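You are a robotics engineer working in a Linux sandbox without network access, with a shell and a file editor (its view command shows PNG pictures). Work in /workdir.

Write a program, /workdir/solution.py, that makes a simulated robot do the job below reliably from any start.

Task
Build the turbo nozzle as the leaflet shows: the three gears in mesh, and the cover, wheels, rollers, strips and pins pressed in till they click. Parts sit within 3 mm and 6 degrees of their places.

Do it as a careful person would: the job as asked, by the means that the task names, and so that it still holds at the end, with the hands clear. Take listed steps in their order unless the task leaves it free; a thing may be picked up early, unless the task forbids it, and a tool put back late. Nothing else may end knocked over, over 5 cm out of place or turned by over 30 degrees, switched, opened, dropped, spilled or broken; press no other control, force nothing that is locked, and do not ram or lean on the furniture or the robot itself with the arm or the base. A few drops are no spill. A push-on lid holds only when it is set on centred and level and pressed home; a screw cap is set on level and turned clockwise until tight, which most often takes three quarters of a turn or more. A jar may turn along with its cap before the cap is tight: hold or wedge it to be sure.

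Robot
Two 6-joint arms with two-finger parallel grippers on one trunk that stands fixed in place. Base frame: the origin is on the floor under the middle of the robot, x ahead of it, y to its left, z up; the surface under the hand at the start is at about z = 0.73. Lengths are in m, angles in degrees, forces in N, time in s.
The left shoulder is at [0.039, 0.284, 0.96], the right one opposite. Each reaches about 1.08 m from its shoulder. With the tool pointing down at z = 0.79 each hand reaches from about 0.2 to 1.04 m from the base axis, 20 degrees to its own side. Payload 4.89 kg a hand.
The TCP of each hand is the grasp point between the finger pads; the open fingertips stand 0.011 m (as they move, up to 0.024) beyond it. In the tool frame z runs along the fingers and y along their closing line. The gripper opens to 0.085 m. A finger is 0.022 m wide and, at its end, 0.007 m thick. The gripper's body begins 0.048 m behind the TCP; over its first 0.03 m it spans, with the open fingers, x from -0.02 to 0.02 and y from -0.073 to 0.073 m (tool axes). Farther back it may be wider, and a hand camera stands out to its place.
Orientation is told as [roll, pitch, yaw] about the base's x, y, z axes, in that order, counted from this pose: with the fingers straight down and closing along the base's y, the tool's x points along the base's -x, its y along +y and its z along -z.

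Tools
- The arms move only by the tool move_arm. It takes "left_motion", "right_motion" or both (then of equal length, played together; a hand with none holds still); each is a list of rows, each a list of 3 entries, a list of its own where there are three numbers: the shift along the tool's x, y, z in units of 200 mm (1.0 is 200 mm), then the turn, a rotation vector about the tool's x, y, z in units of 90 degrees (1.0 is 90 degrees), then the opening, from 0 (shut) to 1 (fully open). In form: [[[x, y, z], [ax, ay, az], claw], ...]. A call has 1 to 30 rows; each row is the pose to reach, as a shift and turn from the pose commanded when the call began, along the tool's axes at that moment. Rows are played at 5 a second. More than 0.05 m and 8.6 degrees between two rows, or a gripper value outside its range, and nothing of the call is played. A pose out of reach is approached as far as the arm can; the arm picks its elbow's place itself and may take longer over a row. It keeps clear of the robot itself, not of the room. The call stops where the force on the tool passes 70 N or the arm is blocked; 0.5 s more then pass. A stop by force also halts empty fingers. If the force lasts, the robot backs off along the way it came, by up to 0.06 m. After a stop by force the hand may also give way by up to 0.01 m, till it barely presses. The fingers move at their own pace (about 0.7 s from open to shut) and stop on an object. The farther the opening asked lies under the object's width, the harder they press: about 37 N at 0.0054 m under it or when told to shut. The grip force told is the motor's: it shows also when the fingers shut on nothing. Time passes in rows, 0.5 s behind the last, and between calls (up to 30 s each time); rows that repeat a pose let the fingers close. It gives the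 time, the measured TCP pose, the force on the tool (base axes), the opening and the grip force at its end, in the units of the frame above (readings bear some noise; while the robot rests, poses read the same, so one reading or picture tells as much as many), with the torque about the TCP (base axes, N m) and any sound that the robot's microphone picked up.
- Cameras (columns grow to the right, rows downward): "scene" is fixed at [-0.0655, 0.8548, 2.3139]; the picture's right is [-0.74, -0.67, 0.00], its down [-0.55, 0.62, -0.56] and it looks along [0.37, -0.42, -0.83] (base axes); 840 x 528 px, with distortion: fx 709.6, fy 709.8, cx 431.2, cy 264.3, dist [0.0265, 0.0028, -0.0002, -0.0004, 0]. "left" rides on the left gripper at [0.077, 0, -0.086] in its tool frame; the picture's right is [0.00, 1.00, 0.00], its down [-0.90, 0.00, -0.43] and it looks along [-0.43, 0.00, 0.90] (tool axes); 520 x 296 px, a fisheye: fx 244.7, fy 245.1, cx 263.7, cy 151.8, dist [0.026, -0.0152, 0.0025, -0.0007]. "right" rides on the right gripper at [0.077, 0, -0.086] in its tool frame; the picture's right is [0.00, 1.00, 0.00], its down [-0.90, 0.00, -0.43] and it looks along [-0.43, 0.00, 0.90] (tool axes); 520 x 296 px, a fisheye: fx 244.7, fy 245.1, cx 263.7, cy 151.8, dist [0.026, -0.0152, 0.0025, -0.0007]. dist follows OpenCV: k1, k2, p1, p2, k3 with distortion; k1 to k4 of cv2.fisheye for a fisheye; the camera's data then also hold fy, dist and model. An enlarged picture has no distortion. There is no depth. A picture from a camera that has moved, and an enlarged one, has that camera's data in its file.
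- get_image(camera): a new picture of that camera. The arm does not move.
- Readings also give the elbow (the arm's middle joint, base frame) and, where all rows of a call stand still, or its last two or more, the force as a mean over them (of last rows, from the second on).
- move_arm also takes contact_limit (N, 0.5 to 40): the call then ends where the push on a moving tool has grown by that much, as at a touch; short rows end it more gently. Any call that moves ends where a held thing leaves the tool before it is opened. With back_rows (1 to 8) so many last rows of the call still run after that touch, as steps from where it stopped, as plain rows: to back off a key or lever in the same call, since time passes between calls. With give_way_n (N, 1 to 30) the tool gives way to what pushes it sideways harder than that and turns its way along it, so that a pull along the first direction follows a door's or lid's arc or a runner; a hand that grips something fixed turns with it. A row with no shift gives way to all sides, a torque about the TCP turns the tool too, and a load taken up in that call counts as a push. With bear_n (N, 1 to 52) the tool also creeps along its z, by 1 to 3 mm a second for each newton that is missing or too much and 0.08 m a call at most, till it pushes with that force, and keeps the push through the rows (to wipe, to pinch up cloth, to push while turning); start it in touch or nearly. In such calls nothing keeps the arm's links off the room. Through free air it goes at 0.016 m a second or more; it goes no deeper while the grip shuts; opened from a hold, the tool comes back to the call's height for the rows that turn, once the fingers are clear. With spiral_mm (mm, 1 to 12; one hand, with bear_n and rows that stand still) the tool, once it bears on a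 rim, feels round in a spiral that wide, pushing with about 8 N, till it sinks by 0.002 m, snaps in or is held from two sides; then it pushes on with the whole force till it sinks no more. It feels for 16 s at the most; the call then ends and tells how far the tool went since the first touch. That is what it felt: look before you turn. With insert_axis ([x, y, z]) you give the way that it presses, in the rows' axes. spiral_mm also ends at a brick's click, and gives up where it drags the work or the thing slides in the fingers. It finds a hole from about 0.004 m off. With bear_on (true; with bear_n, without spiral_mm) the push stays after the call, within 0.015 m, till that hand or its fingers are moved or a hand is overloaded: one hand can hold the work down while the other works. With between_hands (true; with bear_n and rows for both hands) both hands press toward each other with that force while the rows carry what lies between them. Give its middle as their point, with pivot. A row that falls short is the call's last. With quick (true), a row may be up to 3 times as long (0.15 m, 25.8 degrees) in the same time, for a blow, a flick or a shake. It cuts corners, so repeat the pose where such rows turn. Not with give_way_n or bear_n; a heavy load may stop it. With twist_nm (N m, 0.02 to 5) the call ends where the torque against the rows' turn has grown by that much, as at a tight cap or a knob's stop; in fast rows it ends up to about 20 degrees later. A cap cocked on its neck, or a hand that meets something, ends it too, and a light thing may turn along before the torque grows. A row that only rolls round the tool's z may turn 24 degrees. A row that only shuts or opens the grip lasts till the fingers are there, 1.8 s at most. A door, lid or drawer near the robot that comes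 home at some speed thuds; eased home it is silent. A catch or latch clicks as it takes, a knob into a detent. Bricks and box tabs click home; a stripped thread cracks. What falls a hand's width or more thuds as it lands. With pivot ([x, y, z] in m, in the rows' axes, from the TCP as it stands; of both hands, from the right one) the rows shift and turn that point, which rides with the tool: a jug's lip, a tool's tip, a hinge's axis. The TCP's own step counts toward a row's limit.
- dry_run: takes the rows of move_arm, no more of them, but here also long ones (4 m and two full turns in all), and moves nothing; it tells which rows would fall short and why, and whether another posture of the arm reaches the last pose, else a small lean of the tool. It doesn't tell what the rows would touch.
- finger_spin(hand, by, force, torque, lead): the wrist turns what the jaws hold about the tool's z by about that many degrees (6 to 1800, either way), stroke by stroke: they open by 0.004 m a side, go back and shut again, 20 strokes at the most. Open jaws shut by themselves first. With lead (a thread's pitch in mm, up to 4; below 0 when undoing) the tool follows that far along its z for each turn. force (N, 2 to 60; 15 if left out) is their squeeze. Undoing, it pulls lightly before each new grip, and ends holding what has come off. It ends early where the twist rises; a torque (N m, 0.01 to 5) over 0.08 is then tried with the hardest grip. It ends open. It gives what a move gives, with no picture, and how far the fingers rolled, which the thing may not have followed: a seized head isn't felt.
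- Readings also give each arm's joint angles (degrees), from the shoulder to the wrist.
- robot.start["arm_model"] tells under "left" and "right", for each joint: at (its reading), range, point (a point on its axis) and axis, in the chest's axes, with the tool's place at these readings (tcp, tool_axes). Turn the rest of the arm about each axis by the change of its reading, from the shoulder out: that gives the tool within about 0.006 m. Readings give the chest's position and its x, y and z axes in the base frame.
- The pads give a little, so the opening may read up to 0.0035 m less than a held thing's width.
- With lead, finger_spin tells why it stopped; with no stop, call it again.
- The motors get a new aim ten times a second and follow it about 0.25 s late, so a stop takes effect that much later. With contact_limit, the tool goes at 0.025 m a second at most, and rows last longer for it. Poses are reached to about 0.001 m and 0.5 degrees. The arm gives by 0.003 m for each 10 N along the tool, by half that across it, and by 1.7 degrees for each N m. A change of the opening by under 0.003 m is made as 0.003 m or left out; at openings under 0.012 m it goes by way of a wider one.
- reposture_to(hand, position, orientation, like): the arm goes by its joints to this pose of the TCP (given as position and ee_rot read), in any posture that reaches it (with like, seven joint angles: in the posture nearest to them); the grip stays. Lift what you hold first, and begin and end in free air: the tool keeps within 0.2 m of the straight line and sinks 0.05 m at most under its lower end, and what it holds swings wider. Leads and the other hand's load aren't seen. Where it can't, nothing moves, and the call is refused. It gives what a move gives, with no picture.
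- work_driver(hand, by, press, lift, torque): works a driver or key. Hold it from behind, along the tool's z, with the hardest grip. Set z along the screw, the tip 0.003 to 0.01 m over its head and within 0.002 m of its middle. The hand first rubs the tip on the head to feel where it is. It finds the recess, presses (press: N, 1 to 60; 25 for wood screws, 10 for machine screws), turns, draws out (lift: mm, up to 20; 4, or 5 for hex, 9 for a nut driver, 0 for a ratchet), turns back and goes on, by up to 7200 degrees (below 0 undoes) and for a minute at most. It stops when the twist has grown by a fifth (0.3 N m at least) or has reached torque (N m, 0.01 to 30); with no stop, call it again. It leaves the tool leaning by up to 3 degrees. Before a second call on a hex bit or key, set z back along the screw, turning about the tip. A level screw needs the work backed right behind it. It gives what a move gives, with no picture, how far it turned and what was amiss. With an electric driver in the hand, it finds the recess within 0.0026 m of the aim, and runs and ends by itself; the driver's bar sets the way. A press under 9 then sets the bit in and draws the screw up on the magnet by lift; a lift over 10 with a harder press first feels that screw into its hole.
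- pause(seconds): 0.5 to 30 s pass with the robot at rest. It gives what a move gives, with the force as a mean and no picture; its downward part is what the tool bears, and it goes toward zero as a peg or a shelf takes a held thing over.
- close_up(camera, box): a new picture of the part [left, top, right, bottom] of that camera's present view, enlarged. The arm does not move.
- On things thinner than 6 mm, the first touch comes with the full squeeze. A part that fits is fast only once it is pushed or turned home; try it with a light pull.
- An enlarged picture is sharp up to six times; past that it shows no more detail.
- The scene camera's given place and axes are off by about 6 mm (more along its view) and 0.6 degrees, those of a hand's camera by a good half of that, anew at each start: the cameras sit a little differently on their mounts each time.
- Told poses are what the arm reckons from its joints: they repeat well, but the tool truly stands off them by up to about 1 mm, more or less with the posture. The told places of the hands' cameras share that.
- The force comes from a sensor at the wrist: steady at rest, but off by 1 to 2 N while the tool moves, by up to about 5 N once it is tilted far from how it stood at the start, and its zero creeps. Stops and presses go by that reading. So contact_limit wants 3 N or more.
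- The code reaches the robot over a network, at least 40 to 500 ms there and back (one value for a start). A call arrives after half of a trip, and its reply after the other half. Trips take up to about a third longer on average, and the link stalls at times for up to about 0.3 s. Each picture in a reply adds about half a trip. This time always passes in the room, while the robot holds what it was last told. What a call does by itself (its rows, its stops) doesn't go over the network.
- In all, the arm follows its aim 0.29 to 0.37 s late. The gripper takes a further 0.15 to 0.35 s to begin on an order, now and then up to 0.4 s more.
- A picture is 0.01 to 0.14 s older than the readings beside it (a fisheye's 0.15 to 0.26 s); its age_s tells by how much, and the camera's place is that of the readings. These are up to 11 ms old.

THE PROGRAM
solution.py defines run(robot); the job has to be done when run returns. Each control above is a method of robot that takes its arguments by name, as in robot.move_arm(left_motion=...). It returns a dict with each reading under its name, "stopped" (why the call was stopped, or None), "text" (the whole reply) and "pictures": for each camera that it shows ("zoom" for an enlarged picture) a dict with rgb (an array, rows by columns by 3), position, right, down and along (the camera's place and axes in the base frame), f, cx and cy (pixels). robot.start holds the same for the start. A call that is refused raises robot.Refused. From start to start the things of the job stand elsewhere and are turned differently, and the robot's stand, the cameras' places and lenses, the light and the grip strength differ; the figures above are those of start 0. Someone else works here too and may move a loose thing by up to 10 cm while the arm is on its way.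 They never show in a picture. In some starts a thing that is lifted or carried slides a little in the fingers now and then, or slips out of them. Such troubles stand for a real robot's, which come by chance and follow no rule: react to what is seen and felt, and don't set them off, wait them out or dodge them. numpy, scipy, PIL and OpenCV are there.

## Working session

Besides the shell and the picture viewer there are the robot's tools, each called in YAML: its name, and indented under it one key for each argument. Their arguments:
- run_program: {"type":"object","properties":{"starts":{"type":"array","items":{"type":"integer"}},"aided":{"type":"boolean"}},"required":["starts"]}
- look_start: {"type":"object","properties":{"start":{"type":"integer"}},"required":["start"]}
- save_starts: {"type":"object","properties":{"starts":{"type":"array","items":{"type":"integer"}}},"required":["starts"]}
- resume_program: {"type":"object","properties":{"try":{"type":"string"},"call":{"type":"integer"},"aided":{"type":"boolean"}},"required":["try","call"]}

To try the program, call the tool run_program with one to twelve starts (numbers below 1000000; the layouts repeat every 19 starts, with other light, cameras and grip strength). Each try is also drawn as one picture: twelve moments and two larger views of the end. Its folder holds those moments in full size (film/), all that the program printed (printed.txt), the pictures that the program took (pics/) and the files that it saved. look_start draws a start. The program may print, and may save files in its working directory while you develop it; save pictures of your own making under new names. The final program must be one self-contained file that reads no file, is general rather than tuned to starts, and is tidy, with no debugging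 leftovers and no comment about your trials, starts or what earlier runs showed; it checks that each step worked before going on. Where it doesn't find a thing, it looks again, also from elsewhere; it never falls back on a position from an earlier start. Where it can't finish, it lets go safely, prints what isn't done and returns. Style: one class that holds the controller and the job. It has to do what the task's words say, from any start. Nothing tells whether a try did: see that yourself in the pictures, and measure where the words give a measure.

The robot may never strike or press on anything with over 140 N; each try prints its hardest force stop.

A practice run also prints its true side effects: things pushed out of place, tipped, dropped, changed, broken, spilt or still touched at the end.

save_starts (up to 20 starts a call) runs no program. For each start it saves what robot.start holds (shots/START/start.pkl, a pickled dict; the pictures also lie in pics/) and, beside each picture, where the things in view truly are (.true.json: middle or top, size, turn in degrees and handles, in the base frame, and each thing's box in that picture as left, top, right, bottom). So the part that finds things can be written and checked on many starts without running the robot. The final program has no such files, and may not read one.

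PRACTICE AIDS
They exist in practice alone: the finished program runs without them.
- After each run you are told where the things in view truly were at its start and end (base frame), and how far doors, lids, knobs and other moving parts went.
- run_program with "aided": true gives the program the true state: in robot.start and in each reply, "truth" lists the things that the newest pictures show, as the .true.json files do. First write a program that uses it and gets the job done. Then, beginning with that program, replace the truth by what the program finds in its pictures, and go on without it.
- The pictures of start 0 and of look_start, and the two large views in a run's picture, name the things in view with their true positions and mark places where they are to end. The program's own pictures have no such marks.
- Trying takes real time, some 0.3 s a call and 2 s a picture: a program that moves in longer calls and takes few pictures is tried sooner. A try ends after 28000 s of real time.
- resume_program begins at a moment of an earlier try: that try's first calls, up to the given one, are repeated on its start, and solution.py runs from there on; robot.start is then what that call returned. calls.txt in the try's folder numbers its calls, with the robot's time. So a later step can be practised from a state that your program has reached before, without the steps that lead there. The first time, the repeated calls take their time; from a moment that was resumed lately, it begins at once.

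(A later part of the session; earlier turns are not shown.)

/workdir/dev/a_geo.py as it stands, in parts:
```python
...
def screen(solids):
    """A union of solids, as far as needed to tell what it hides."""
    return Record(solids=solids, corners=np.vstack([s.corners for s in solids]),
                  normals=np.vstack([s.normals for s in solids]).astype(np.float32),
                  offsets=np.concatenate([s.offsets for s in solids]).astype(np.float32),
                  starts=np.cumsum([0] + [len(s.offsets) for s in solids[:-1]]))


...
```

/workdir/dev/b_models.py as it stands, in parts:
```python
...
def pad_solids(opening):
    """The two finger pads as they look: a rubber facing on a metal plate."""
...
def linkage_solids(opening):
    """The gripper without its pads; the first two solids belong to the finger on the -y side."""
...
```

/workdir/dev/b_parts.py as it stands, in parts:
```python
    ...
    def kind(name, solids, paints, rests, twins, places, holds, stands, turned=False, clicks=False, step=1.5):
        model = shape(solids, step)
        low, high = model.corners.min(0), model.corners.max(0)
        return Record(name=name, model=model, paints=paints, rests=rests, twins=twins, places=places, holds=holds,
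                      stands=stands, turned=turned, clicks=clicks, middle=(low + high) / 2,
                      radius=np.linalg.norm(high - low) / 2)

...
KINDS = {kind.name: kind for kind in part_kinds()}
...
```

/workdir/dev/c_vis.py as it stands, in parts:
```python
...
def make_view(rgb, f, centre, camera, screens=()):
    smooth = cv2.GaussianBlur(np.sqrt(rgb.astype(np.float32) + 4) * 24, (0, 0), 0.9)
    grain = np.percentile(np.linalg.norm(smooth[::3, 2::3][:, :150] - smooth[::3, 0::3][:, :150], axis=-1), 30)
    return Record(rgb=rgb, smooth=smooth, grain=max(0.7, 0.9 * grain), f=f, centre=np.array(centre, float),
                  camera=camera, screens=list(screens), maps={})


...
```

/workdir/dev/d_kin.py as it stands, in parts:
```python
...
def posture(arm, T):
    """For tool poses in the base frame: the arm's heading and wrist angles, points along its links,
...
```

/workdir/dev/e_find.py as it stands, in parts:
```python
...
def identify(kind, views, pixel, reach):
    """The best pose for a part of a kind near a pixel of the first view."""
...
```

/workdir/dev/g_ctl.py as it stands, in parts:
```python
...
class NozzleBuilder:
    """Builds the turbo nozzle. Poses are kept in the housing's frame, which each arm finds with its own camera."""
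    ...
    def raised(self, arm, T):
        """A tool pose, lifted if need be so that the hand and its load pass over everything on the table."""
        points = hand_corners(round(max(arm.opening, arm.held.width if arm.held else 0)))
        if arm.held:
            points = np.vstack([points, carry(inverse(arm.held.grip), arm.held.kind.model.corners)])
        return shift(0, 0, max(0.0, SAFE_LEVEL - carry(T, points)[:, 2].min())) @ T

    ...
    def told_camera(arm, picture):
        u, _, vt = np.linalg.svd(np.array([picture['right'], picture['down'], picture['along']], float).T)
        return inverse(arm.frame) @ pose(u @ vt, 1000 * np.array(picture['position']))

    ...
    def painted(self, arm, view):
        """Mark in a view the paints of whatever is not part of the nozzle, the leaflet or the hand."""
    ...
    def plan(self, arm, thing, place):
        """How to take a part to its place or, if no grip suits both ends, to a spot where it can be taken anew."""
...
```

```bash
cd /workdir; export OMP_NUM_THREADS=1 OPENBLAS_NUM_THREADS=1; cat > dev/lib2.py <<'EOF'
import pickle, sys, time, json, glob, os
for f in ('a_geo','b_models','b_parts','c_vis','d_kin','e_find','f_plan','g_ctl','devtools'): exec(compile(open(f'/workdir/dev/{f}.py').read(),f,'exec'))
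np.set_printoptions(linewidth=200,suppress=True,precision=2); cv2.setNumThreads(1)
def state(run,k):
    b=NozzleBuilder.__new__(NozzleBuilder); b.__dict__.update(pickle.load(open(f'/workdir/runs/{run}/state{k:02d}.pkl','rb')))
    for t in b.loose+b.built: t.kind=KINDS[t.kind.name]
    b.log=lambda *a: print(*a); b.log_fit=lambda *a: None
    return b
def view(run,n):
    d=pickle.load(open(f'/workdir/runs/{run}/v/{n:03d}.pkl','rb')); rgb=cv2.imread(f'/workdir/runs/{run}/v/{n:03d}.png')[:,:,::-1].copy()
    o=round(d['held'][2] if d['held'] else d['opening'])
    v=make_view(rgb,d['f'],d['centre'],d['camera'],[(screen(pad_solids(o)+linkage_solids(o)[:4]),d['tool'],0.5)])
    v.tool,v.opening,v.d,v.name=d['tool'],d['opening'],d,str(n); return v
def grid(ims,cols):
    ims=list(ims)+[0*ims[0]]*(-len(ims)%cols); return np.vstack([np.hstack(ims[i:i+cols]) for i in range(0,len(ims),cols)])
EOF
cat > dev/t18.py <<'EOF'
exec(open('/workdir/dev/lib2.py').read())
j=json.load(open('shots/0/pics/000_scene.json')); C=told_camera(j)
for px in ((485,66),(146,332),(660,190),(497,72)):
    u=(np.array(px)-[j['cx'],j['cy']])/j['f']; u=u/(1+j['dist'][0]*(u@u)); r=C[:3,:3]@np.r_[u,1]; print(px,C[:3,3]+r*(730-C[2,3])/r[2])
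for k,ns in ((10,(93,94)),(11,(115,116))):
    b=state('013_start0',k); arm=b.arms[1]; kind=KINDS['wheel']
    V=[b.painted(arm,view('013_start0',n)) for n in ns]
    th=identify(kind,V,np.array([260,260.]),15); b.loose=[t for t in b.loose if np.linalg.norm(t.T[:2,3]-th.T[:2,3])>15]
    p=b.plan(arm,th,kind.places[k-10])
    for T in (p.take.tool,b.raised(arm,p.put.tool)):
        s=posture(arm,arm.frame@T); print(T[:3,3],s.angles,s.spare); print(s.links)
EOF
python3 dev/t18.py; ls runs/013_start0/film; python3 - <<'EOF'
import cv2,numpy as np
ims=[cv2.resize(cv2.imread(f'/workdir/shots/{s}/pics/000_scene.png'),(390,245),interpolation=cv2.INTER_AREA) for s in range(19)]
for s,im in enumerate(ims): cv2.putText(im,str(s),(3,18),0,0.6,(0,255,255),2)
ims.append(0*ims[0]); cv2.imwrite('/workdir/pics/m.png',np.vstack([np.hstack(ims[i:i+4]) for i in range(0,20,4)]))
EOF
```

```text
(485, 66) [1038.95 -643.33  730.  ]
(146, 332) [1042.14  694.36  730.  ]
(660, 190) [ 325.84 -569.96  730.  ]
(497, 72) [ 991.13 -647.09  730.  ]
[  57.56 -280.29   25.84] [  5.62 -37.16  -3.01  -4.5 ] 171.37098419913633
[[ 388.   -387.71 1090.51]
 [ 437.46 -382.84  900.92]
 [ 424.33 -249.49  900.92]
 [ 503.64 -241.68  961.32]]
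[  70.   -484.69   87.57] [-31.76  34.62  42.29 -44.27] 110.82619569826886
[[ 400.71 -630.9  1166.98]
 [ 523.59 -706.98 1034.58]
 [ 594.13 -593.05 1034.58]
 [ 664.1  -636.37  977.77]]
[  80.47 -494.88   13.6 ] [-28.91 -23.87  33.18  51.04] 147.2663724125409
[[ 349.18 -579.63 1090.63]
 [ 393.28 -603.97  901.21]
 [ 458.05 -486.67  901.21]
 [ 538.1  -530.87  941.68]]
[  90.   -499.85   90.34] [-26.43  14.52  26.54 -59.91] 173.82697695003105
[[ 402.1  -590.02 1192.51]
 [ 537.55 -657.36 1067.87]
 [ 597.2  -537.37 1067.87]
 [ 683.89 -580.47 1042.8 ]]
00_0s.png
01_51s.png
02_97s.png
03_161s.png
04_229s.png
05_361s.png
06_503s.png
07_729s.png
08_855s.png
09_1057s.png
10_1238s.png
11_1513s.png
```

View /workdir/pics/m.png

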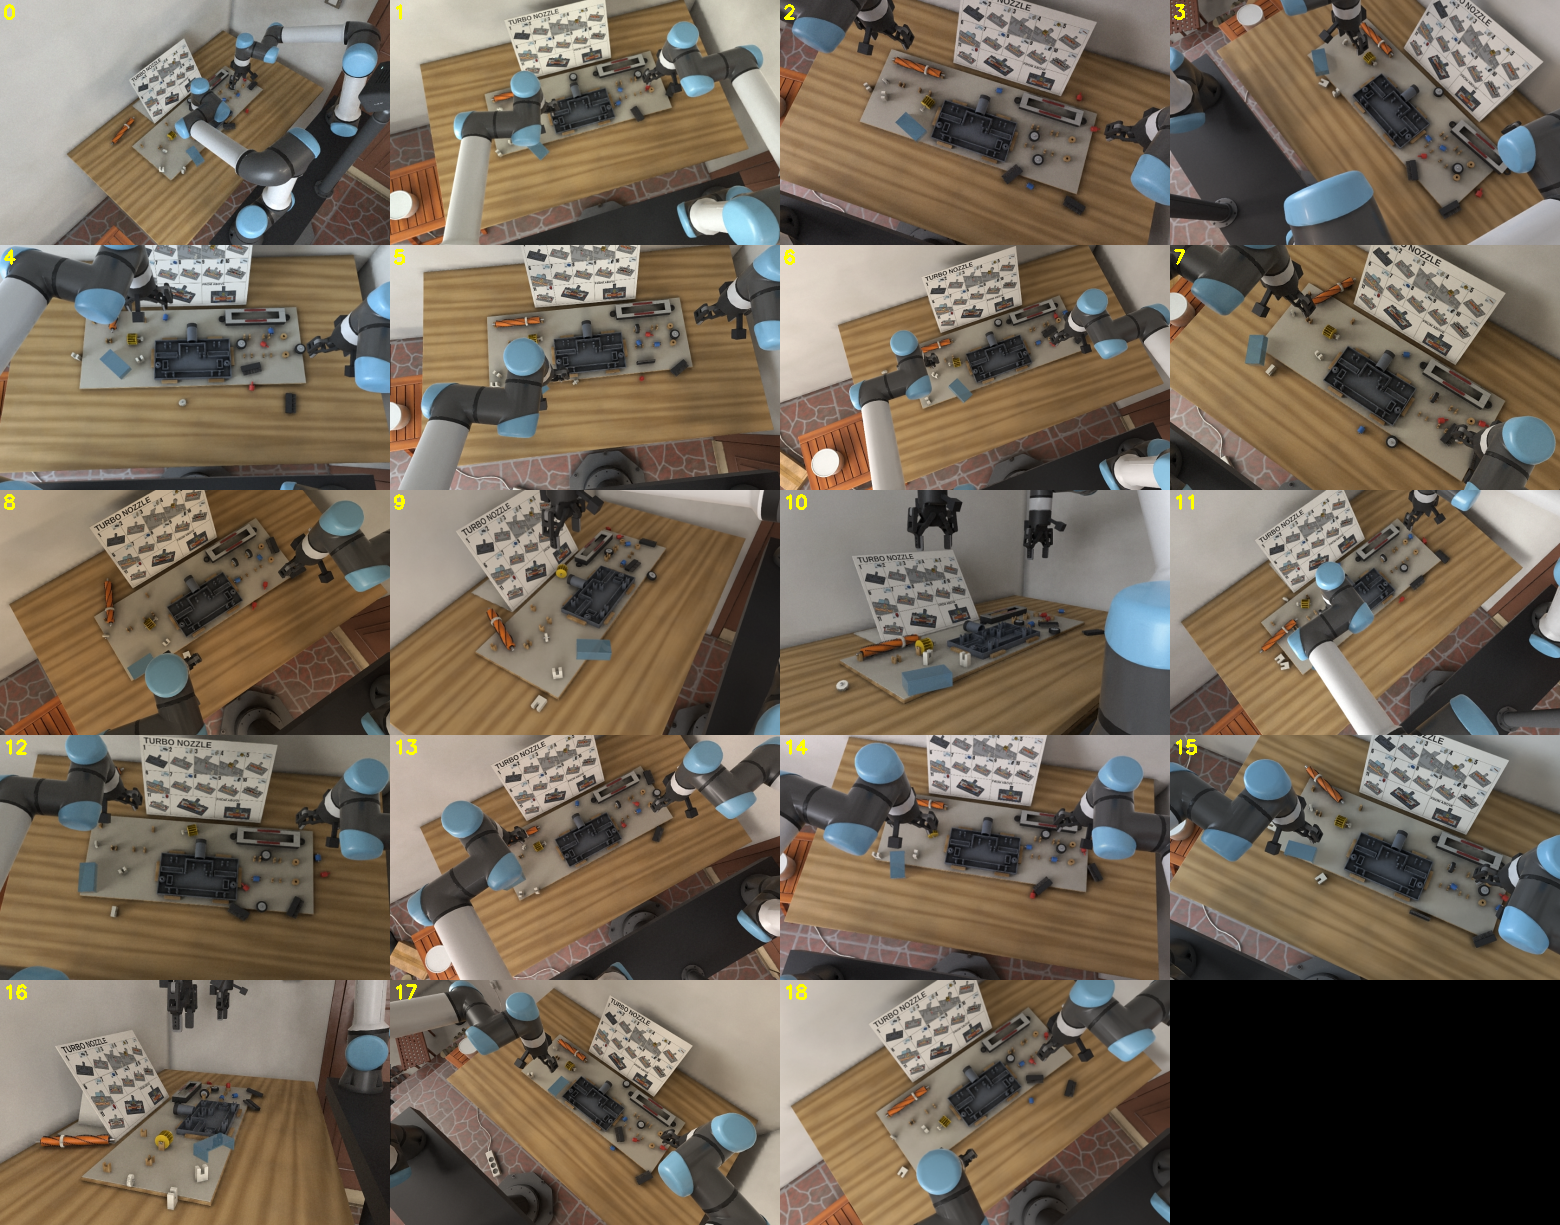

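```bash
cd /workdir; ls; ls dev runs; wc -l dev/*.py; cat dev/g_ctl.py
```

```text
dev
pics
runs
shots
solution.py
start0
dev:
a_geo.py
b_models.py
b_parts.py
base.py
build.py
c_vis.py
cal.pkl
cal.py
collect.py
collect2.py
d_kin.py
devctl.py
devtools.py
e_find.py
ends.pkl
f_plan.py
fixL.pkl
g_ctl.py
h.pkl
h_dbg.py
hmodel.py
id_a.pkl
id_b.pkl
lib.py
lib2.py
mont.py
pfit.py
pmodel.py
sheet.py
sv_0.pkl
sv_1.pkl
t1.py
t10.py
t11.py
t12.py
t13.py
t14.py
t15.py
t16.py
t17.py
t18.py
t2.py
t3.py
t4.py
t5.py
t6.py
t7.py
t8.py
t9.py
tri.py
truth.json
x1.py

runs:
002_start1
003_start0
004_start0
005_start0
006_start0
007_start0
007_start1
007_start2
008_start0
009_start0
010_start0
011_start1
011_start10
011_start11
011_start12
011_start2
011_start3
011_start4
011_start5
011_start6
011_start7
011_start8
011_start9
012_start0
012_start11
012_start12
012_start13
012_start14
012_start15
012_start16
012_start18
012_start2
012_start4
012_start7
012_start9
013_start0
014_start1
   193 dev/a_geo.py
   103 dev/b_models.py
    81 dev/b_parts.py
    44 dev/base.py
    11 dev/build.py
   176 dev/c_vis.py
    12 dev/cal.py
    76 dev/collect.py
    34 dev/collect2.py
    56 dev/d_kin.py
    55 dev/devctl.py
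    24 dev/devtools.py
   266 dev/e_find.py
   231 dev/f_plan.py
   440 dev/g_ctl.py
    58 dev/h_dbg.py
    36 dev/hmodel.py
    40 dev/lib.py
    15 dev/lib2.py
    20 dev/mont.py
    49 dev/pfit.py
    26 dev/pmodel.py
    11 dev/sheet.py
    12 dev/t1.py
    17 dev/t10.py
     9 dev/t11.py
    12 dev/t12.py
     9 dev/t13.py
    14 dev/t14.py
    15 dev/t15.py
    23 dev/t16.py
    30 dev/t17.py
    11 dev/t18.py
    15 dev/t2.py
    23 dev/t3.py
    30 dev/t4.py
    35 dev/t5.py
    60 dev/t6.py
    45 dev/t7.py
    21 dev/t8.py
    17 dev/t9.py
    51 dev/tri.py
    27 dev/x1.py
  2533 total


# ---------------------------------------------------------------- the controller and the job

SAFE_LEVEL, WORK_AREA = 66.0, (620, 0, 742)
GIVE = np.diag([0.15, 0.15, 0.3])
RIVALS = {'bearing block': 'idler gear', 'idler gear': 'bearing block', 'bristle strip': 'wheel', 'wheel': 'bristle strip'}


class NozzleBuilder:
    """Builds the turbo nozzle. Poses are kept in the housing's frame, which each arm finds with its own camera."""

    def __init__(self, robot):
        self.robot, self.state = robot, robot.start
        chest = 1000 * np.array(robot.start['chest position'])
        self.arms = []
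        for name, side in (('left', 1), ('right', -1)):
            lens = robot.start['pictures'][name]
            arm = Record(name=name, side=side, base=chest + 1000 * np.array(robot.start['arm_model'][name]['point'][0]),
                         lens=Record(f=lens['f'], centre=np.array([lens['cx'], lens['cy']]), size=lens['rgb'].shape[1::-1]),
                         frame=shift(WORK_AREA), fix=np.eye(4), grey=np.zeros(2), opening=FULL_OPENING, held=None,
                         parked=False)
            arm.mount = inverse(self.tool(arm)) @ self.told_camera(arm, lens)
            self.arms.append(arm)
        self.leaflet = leaflet_solid((-300, 300))
        self.loose, self.built = [], []

    # ------------------------------------------------------------ moving

    def tool(self, arm):
        R = Rotation.from_euler('xyz', self.state[arm.name + '_ee_rot'], degrees=True).as_matrix() @ DOWN
        return inverse(arm.frame) @ pose(R, 1000 * np.array(self.state[arm.name + '_position']))

    def width(self, arm):
        return 1000 * self.state[arm.name + '_gripper_width']

    def force(self, arm):
        return np.array(self.state.get(arm.name + '_mean force', self.state[arm.name + '_contact_force']))

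    def play(self, arm, poses, **options):
        """Move through poses; False if something stopped the arm."""
        for first in range(0, len(poses), 28):
            back = inverse(self.tool(arm))
            rows = [[((back @ T)[:3, 3] / 200).tolist(), (rotvec(back @ T) / 90).tolist(), arm.opening / FULL_OPENING]
                    for T in poses[first:first + 28]]
            self.state = self.robot.move_arm(**{arm.name + '_motion': rows}, **options)
            self.log_move(arm, poses[first:first + 28][-1], options)  #dbg
            if self.state['stopped']:
                return False
        return True

    def glide(self, arm, goal, step=10.0, **options):
        """A straight move in rows of at most so many mm."""
        return self.play(arm, line_of_poses(self.tool(arm), goal, step, 4.0) + [goal], **options)

    def settle(self, arm, goal):
        """Take out what is left of the way to a pose."""
        for _ in range(3):
            error = np.abs(difference(self.tool(arm), goal))
            if error[:3].max() < 0.25 and error[3:].max() < 0.25 or not self.glide(arm, goal, 3.0):
                break

    def set_jaws(self, arm, opening):
        arm.opening = float(np.clip(opening, 0, FULL_OPENING))
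        self.play(arm, [self.tool(arm)] * 3)

    def raised(self, arm, T):
        """A tool pose, lifted if need be so that the hand and its load pass over everything on the table."""
        points = hand_corners(round(max(arm.opening, arm.held.width if arm.held else 0)))
        if arm.held:
            points = np.vstack([points, carry(inverse(arm.held.grip), arm.held.kind.model.corners)])
        return shift(0, 0, max(0.0, SAFE_LEVEL - carry(T, points)[:, 2].min())) @ T

    def route(self, arm, start, goal):
        """Closely spaced poses that lead from over one pose to over another, clear of the leaflet."""
        first, last = (posture(arm, arm.frame @ T).angles for T in (start, goal))
        ends = [self.raised(arm, T)[:3, 3] for T in (start, goal)]
        options = []
        for limit, rise in ((np.inf, 0), (150, 0), (60, 0), (150, 100), (0, 60)):
            stops = np.array([ends[0]] + [(min(end[0], limit), end[1], end[2] + rise) for end in ends] + [ends[1]])
            covered = np.r_[0, np.cumsum(np.linalg.norm(np.diff(stops, axis=0), axis=1) + 1e-3)]
            path = []
            for t in np.linspace(0, 1, int(max(np.abs(last - first).sum() / 1.2, covered[-1] / 6)) + 3):
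                R = arm.frame[:3, :3].T @ tool_rotation(first + t * (last - first))
                path.append(self.raised(arm, pose(R, [np.interp(t * covered[-1], covered, c) for c in stops.T])))
            room = room_to_spare(arm, np.array(path), self.leaflet)
            if arm.held:
                load = placed_points(np.array(path) @ inverse(arm.held.grip), arm.held.kind.model.corners[::4])
                room = np.minimum(room, depth_outside(self.leaflet, load).min(-1) - 5)
            if room.min() >= min(0, room[0], room[-1]) - 1:
                return path
            options.append((room.min(), path))
        return max(options, key=lambda option: option[0])[1]

    def travel(self, arm, goal):
        """Go up, across and, by feel, down to a pose."""
        for other in self.arms:
            if other is not arm and not other.parked:
                self.park(other)
        arm.parked = False
        return self.cross(arm, goal)

    def cross(self, arm, goal):
        start = self.tool(arm)
        path = self.route(arm, start, goal)
        rise = eased([start] + line_of_poses(start, path[0], 1.0), 25) if path[0][2, 3] > start[2, 3] + 2 else []
        if not self.play(arm, rise + eased(path) + [path[-1]]):
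            return False
        return path[-1][2, 3] < goal[2, 3] + 1 or self.glide(arm, goal, 5.0, contact_limit=6)

    def park(self, arm):
        self.cross(arm, inverse(arm.frame) @ pose(DOWN, (430, arm.side * 480, 1080)))
        arm.parked = True

    # ------------------------------------------------------------ looking

    @staticmethod
    def told_camera(arm, picture):
        u, _, vt = np.linalg.svd(np.array([picture['right'], picture['down'], picture['along']], float).T)
        return inverse(arm.frame) @ pose(u @ vt, 1000 * np.array(picture['position']))

    def shoot(self, arm, target, radius):
        """An enlarged picture of what lies within a radius of a point."""
        tool = self.tool(arm)
        q = carry(inverse(tool @ arm.mount), np.array(target, float))
        half = np.clip(arm.lens.f * np.arctan(radius / np.linalg.norm(q)), 43, min(arm.lens.size) / 2 - 1)
        middle = arm.lens.centre + arm.lens.f * unit(q[:2]) * np.arctan2(np.hypot(*q[:2]), q[2])
        middle = np.clip(middle, half, np.array(arm.lens.size) - half)
        box_ = [int(v) for v in np.r_[middle - half, middle + half]]
        picture = self.robot.close_up(camera=arm.name, box=box_)['pictures']['zoom']
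        opening = round(arm.held.width if arm.held else self.width(arm))
        hand = screen(pad_solids(opening) + linkage_solids(opening)[:4])
        camera = tool @ arm.fix @ inverse(tool) @ self.told_camera(arm, picture)
        view = make_view(picture['rgb'], picture['f'], (picture['cx'], picture['cy']), camera, [(hand, tool, 0.5)])
        view.tool, view.opening = tool, self.width(arm)
        self.log_view(arm, view)  #dbg
        return view

    def painted(self, arm, view):
        """Mark in a view the paints of whatever is not part of the nozzle, the leaflet or the hand."""
        known = [(HOUSING, np.eye(4), 0.0)] + [(thing.kind.model, thing.T, 0.0) for thing in self.built]
        view.screens += known
        pixels = small_pixels(view)
        sheet = hidden(screen([self.leaflet]), on_level(view, pixels[1::3, 1::3], TABLE_LEVEL).reshape(-1, 3), view.camera[:3, 3])
        blocked = cv2.resize(sheet.reshape(pixels[1::3, 1::3].shape[:2]).astype(np.uint8), pixels.shape[1::-1],
                             interpolation=cv2.INTER_NEAREST)
        for model, T, _ in view.screens:
            blocked |= stencil(view, model.solids, T)
        return paint_view(view, arm.grey, grown(blocked, 2) > 0)

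    def viewpoints(self, arm, target, distance, slants, offsets=(0,)):
        """Tool poses, side by side, from which the camera sees a point; empty if the arm can't get there."""
        for heading in (0, -arm.side * 30, arm.side * 30):
            for slant in slants:
                R = spin(Z, heading) @ spin(Y, 12 - slant) @ DOWN
                T = pose(R, np.array(target) - distance * R @ spin(Y, -12) @ Z - R @ arm.mount[:3, 3])
                poses = np.array([self.raised(arm, T @ shift(0, offset, 0)) for offset in offsets])
                if room_to_spare(arm, poses, self.leaflet).min() > 0:
                    return list(poses)
        return []

    def look(self, arm, target, distance, radius, slants, offsets=(0,)):
        views = []
        for T in self.viewpoints(arm, target, distance, slants, offsets):
            self.travel(arm, T)
            views.append(self.shoot(arm, target, radius))
        return views

    def calibrate(self, arm):
        """Find how the camera truly sits on the hand, from pictures of the fingertips."""
        for spot in ((-20, 400), (60, 300), (120, 480)):
            for T in self.viewpoints(arm, (spot[0], arm.side * spot[1], 0), 440, (0, 10, 20, 30)):
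                self.travel(arm, T)
            views = []
            for opening, radius in ((25, 34), (50, 45), (85, 62)):
                self.set_jaws(arm, opening)
                view = self.shoot(arm, self.tool(arm)[:3, 3], radius)
                view.camera = inverse(view.tool) @ view.camera
                view.screens = [(screen(linkage_solids(opening)), np.eye(4), 0.0)]
                views.append(view)
            T, share = camera_offset(views)
            self.log('pads', arm.name, difference(np.eye(4), T), share)  #dbg
            if share > 0.55:
                arm.fix, arm.mount = inverse(T), inverse(T) @ arm.mount
                return True
        return False

    def find_housing(self, arm):
        """Set the arm's frame on the housing and learn the board's grey."""
        for spot in ((30, 0, 0), (30, 200, 0), (30, -200, 0), (-100, 0, 0), (160, 0, 0)):
            for top in self.look(arm, spot, 470, 260, (0, 10, 20)):
                fingers = grown(stencil(top, top.screens[0][0].solids, top.tool), 3) > 0
                fits = [refine(HOUSING, slide(HOUSING, T, top, 25), [top], (5, 3, 2, 1), (10, 10, 3, 0.3, 0.3, 10))
                        for T in dark_tray(top, fingers, 0.0)]
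                rough = max(fits, key=lambda fit: fit.share, default=None)
                if rough is None or rough.share < 0.35:
                    continue
                views = self.look(arm, carry(rough.T, np.array([20.0, 0, 20])), 260, 100, (10, 20, 30), (-60, 60))
                fit = refine(HOUSING, rough.T, views + [top], (3, 2, 1, 0.6, 0.4))
                self.log('housing', arm.name, difference(np.eye(4), arm.frame @ fit.T), fit.share)  #dbg
                if views and fit.share > 0.4:
                    T = pose(spin(Z, rotvec(fit.T)[2]), fit.T[:3, 3])
                    floor = carry(inverse(T), on_level(top, small_pixels(top), T[2, 3]))
                    bare = on_board(floor, -8) & ((np.abs(floor[..., 1]) > 160) | (floor[..., 0] > 115)) & ~fingers
                    arm.grey, arm.frame = np.median(tints(top)[bare], 0)[:2], arm.frame @ T
                    return True
        return False

    def scan(self, arm, spot, kinds, find_leaflet=False):
        """Look for loose parts of some kinds around a spot."""
        for view in self.look(arm, (*spot, 0), 460, 178, (0, 10, 20, 30, 40) if spot[0] < 100 else (15, 25, 35, 45)):
            end = leaflet_end(view, arm.grey, arm.side) if find_leaflet else None
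            if end is not None:
                self.leaflet = leaflet_solid(sorted((end, end - arm.side * LEAFLET_WIDTH)))
            self.note(search(self.painted(arm, view), kinds))

    def note(self, findings):
        """Merge findings into the list of loose parts; of two in one place the better stays."""
        kept = []
        for thing in sorted(self.loose + findings, key=lambda thing: -thing.score - thing.close):
            if not any(overlap(thing, other) and not (thing.close and other.close) for other in kept):
                kept.append(thing)
        self.loose = kept

    def survey(self, arm, kinds):
        for x, y in ((200, 130), (200, 400), (-70, 400), (-70, 130)):
            self.scan(arm, (x, arm.side * y), kinds, find_leaflet=(x, y) == (200, 130))

    def wanted(self, kind):
        """The likeliest loose parts of a kind, as many as are still to be built in."""
        count = len(kind.places) - sum(thing.kind is kind for thing in self.built)
        return sorted((thing for thing in self.loose if thing.kind is kind), key=lambda thing: -thing.score)[:count]

    def forget(self, thing):
        self.loose = [other for other in self.loose if other is not thing]

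    def arm_for(self, point):
        return self.arms[0] if point[1] > 0 else self.arms[1]

    def inspect(self, arm, thing):
        """Look closely from two sides where a part is thought to be; what is truly there takes its place in the list."""
        kind, middle = thing.kind, carry(thing.T, thing.kind.middle)
        distance = 200 + 1.2 * max(0, kind.radius - 30)
        views = self.look(arm, middle, distance, max(55, kind.radius + 25), (12, 22, 32), (-0.27 * distance, 0.27 * distance))
        self.forget(thing)
        if not views:
            return None
        views = [self.painted(arm, view) for view in views]
        found = identify(kind, views, project(views[0], middle), 12 + kind.radius / 6)
        if found.score < SURE and kind.name in RIVALS:
            found = best_of([found, identify(KINDS[RIVALS[kind.name]], views, project(views[0], middle), 15)])
        self.log('inspect', kind.name, '->', found.kind.name, found.T[:3, 3], found.T[2, :3], found.score, found.share, found.paint, found.gap)  #dbg
        self.log_fit(views[0], [(found.kind.model, found.T)], 'inspect')  #dbg
        if found.score < LIKELY:
            return None
        self.note([found])
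        return found

    # ------------------------------------------------------------ handling

    def scene(self, without=None):
        """Everything that the hand has to keep clear of."""
        placed = [(HOUSING.solids, np.eye(4), 0.0), (FIXTURES.solids, np.eye(4), 0.2)]
        placed += [(thing.kind.model.solids, thing.T, 0.0) for thing in self.built]
        for kind in KINDS.values():
            placed += [(kind.model.solids, thing.T, 0.3 if thing.close else 1.5) for thing in self.wanted(kind) if thing is not without]
        return placed

    def plan(self, arm, thing, place):
        """How to take a part to its place or, if no grip suits both ends, to a spot where it can be taken anew."""
        kind, placed = thing.kind, self.scene(thing)
        source = site_of(look_alikes(kind, thing.T), placed, self.leaflet, True)
        plan = plan_transfer(arm, kind, source, site_of(look_alikes(kind, place), placed, self.leaflet, False), 13)
        if plan:
            plan.final = True
            return plan
        for spot in free_spots(placed, self.leaflet, thing.T[:3, 3], arm.side):
            plan = plan_transfer(arm, kind, source, set_down_site(kind, spot, placed, self.leaflet))
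            if plan:
                plan.final = False
                return plan
        return None

    def pick(self, arm, thing, plan):
        """Take a part as planned, after a last look at it from just before the grip."""
        kind = thing.kind
        arm.opening = plan.take.opening
        if not self.travel(arm, plan.take.tool @ shift(0, 0, -HOVER)):
            return False
        view = self.shoot(arm, carry(plan.take.part, kind.middle), min(kind.radius + 15, 75))
        view.screens.append((HOUSING, np.eye(4), 0.0))
        fit = refine(kind.model, plan.take.part, [view], (2.5, 1.5, 0.8, 0.5), (1.0, 1.0, 0.5, 1.5, 1.5, 2.0))
        self.log('before grip', difference(plan.take.part, fit.T), fit.share, fit.total)  #dbg
        self.log_fit(view, [(kind.model, fit.T)], 'pregrip')  #dbg
        if fit.share < 0.3:
            return False
        goal = fit.T @ plan.grip
        self.settle(arm, goal @ shift(0, 0, -HOVER))
        if not self.glide(arm, goal, 2.5, contact_limit=5):
            self.glide(arm, goal @ shift(0, 0, -HOVER))
            return False
        self.settle(arm, goal)
        self.set_jaws(arm, 0)
        self.log('gripped', plan.width, self.width(arm), self.state[arm.name + '_grasp_force'], self.force(arm))  #dbg
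        arm.held = Record(kind=kind, grip=plan.grip, width=plan.width)
        if not self.holding(arm):
            self.let_go(arm, plan.take.opening)
            return False
        self.forget(thing)
        self.glide(arm, shift(0, 0, 20) @ self.tool(arm), 4.0)
        return self.holding(arm)

    def holding(self, arm):
        return arm.held is not None and -5.0 < self.width(arm) - arm.held.width < 2.0 and self.width(arm) > 2.0

    def let_go(self, arm, opening):
        self.set_jaws(arm, opening)
        arm.held = None
        self.glide(arm, self.tool(arm) @ shift(0, 0, -HOVER), 5.0)

    def see_held(self, arm, view):
        """Measure how the part sits between the fingers."""
        held = arm.held
        expected = view.tool @ inverse(held.grip)
        axes = np.kron(np.eye(2), view.tool[:3, :3])
        prior = axes @ np.diag(1 / np.square([1.0, 0.3, 0.5, 1.0, 4.0, 1.0])) @ axes.T
        fit = refine(held.kind.model, expected, [view], (2.0, 1.2, 0.7, 0.4), prior)
        self.log('in hand', axes.T @ difference(expected, fit.T), fit.share, fit.total)  #dbg
        held.grip = inverse(fit.T) @ view.tool
        return fit

    def insert(self, arm, plan):
        kind = arm.held.kind
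        if not self.travel(arm, shift(0, 0, HOVER) @ plan.put.tool):
            return False
        view = self.shoot(arm, carry(plan.put.part, kind.middle) + 0.5 * HOVER * Z, np.clip(kind.radius + 25, 50, 90))
        fit = self.see_held(arm, view)
        view.screens += [(kind.model, fit.T, 1.0)] + [(thing.kind.model, thing.T, 1.0) for thing in self.built]
        spot = shift(plan.put.part[:3, 3])
        frame = refine(HOUSING, np.eye(4), [view], (2.0, 1.2, 0.7, 0.4), (1.5, 1.5, 0.6, 0.1, 0.1, 0.3))
        self.log('housing here', difference(spot, frame.T @ spot), frame.share, frame.total)  #dbg
        self.log_fit(view, [(HOUSING, frame.T), (kind.model, fit.T)], 'align')  #dbg
        target = frame.T @ plan.put.part
        if kind.turned:
            target = target @ turn(Y, rotvec(inverse(target) @ fit.T)[1])
        goal = target @ arm.held.grip
        self.settle(arm, shift(0, 0, HOVER - 3) @ goal)
        rest = self.force(arm)
        self.glide(arm, shift(0, 0, -2) @ goal, 2.0, contact_limit=5)
        self.log('touch', difference(goal, self.tool(arm)), self.force(arm) - rest, self.state['text'][-150:] if 'ound' in self.state['text'] else '')  #dbg
        if kind.clicks:
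            R = goal[:3, :3]
            for i in range(7):
                self.play(arm, [shift(R @ GIVE @ R.T @ (0, 0, -k)) @ self.tool(arm) for k in (2.5, 5, 5, 5)])
                self.log('   push', difference(goal, self.tool(arm)), self.force(arm) - rest, [l for l in self.state['text'].split('\n') if 'ound' in l or 'click' in l])  #dbg
                if 'click' in self.state['text']:
                    break
        R = goal[:3, :3]
        self.play(arm, [shift(R @ GIVE @ R.T @ (self.force(arm) - rest) * k) @ self.tool(arm) for k in (0.5, 0.9, 0.9)])
        self.log('unloaded', difference(goal, self.tool(arm)), self.force(arm) - rest)  #dbg
        self.let_go(arm, plan.put.opening)
        view = self.shoot(arm, carry(plan.put.part, kind.middle), np.clip(kind.radius + 25, 50, 90))
        view.screens += [(HOUSING, frame.T, 0.0)] + [(thing.kind.model, thing.T, 0.0) for thing in self.built]
        seen = refine(kind.model, target, [view], (3.0, 2.0, 1.2, 0.7, 0.4), (1, 1, 3, 4, 4, 2))
        self.log('seated', difference(target, seen.T), seen.share, seen.total)  #dbg
        self.log_fit(view, [(kind.model, seen.T)], 'seated')  #dbg
        return True

    def set_down(self, arm, plan):
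        kind = arm.held.kind
        if not self.travel(arm, shift(0, 0, 15) @ plan.put.tool):
            return False
        view = self.shoot(arm, carry(self.tool(arm) @ inverse(arm.held.grip), kind.middle), min(kind.radius + 15, 75))
        fit = self.see_held(arm, view)
        self.log_fit(view, [(kind.model, fit.T)], 'setdown')  #dbg
        target = plan.put.part
        if kind.turned:
            target = target @ turn(Y, rotvec(inverse(target) @ fit.T)[1])
        goal = target @ arm.held.grip
        self.settle(arm, shift(0, 0, 10) @ goal)
        rest = self.force(arm)
        self.glide(arm, shift(0, 0, -3) @ goal, 1.0, contact_limit=3)
        self.log('touch', difference(goal, self.tool(arm)), self.force(arm) - rest)  #dbg
        R = goal[:3, :3]
        self.play(arm, [shift(R @ GIVE @ R.T @ (self.force(arm) - rest) * k) @ self.tool(arm) for k in (0.5, 0.9, 0.9)])
        self.let_go(arm, plan.put.opening)
        self.note([Record(kind=kind, T=target, score=2.0, close=True)])
        return True

    def build_in(self, kind, place):
        for attempt in range(5):
            things = self.wanted(kind)
            if not things:
                for arm in self.arms:
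                    self.survey(arm, [kind])
                continue
            thing = max(things, key=lambda thing: thing.score)
            arm = self.arm_for(thing.T[:3, 3])
            thing = self.inspect(arm, thing)
            if thing is None or thing.kind is not kind:
                continue
            plan = self.plan(arm, thing, place)
            self.log_plan(plan)  #dbg
            if plan is None:
                return False
            if not self.pick(arm, thing, plan):
                arm.held = None
                continue
            if not plan.final:
                self.set_down(arm, plan)
            elif self.insert(arm, plan):
                return True
            if arm.held:
                self.let_go(arm, FULL_OPENING)
        return False

    def prepare(self):
        for arm in self.arms[::-1]:
            if not (self.calibrate(arm) and self.find_housing(arm)):
                return False
            self.survey(arm, KINDS.values())
        return True

    def run(self):
        if not self.resumed():  #dbg
          self.prepare()  #dbg
        steps = [(kind, place) for kind in KINDS.values() for place in kind.places]
        for kind, place in steps[len(self.built):]:
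            self.checkpoint(kind)  #dbg
            if not self.build_in(kind, place):
                print('Not built in:', kind.name)
            self.built.append(Record(kind=kind, T=place))
        for arm in self.arms:
            self.park(arm)


def run(robot):
    cv2.setNumThreads(1)
    Debug(robot).run(); return  #dbg
    NozzleBuilder(robot).run()
```

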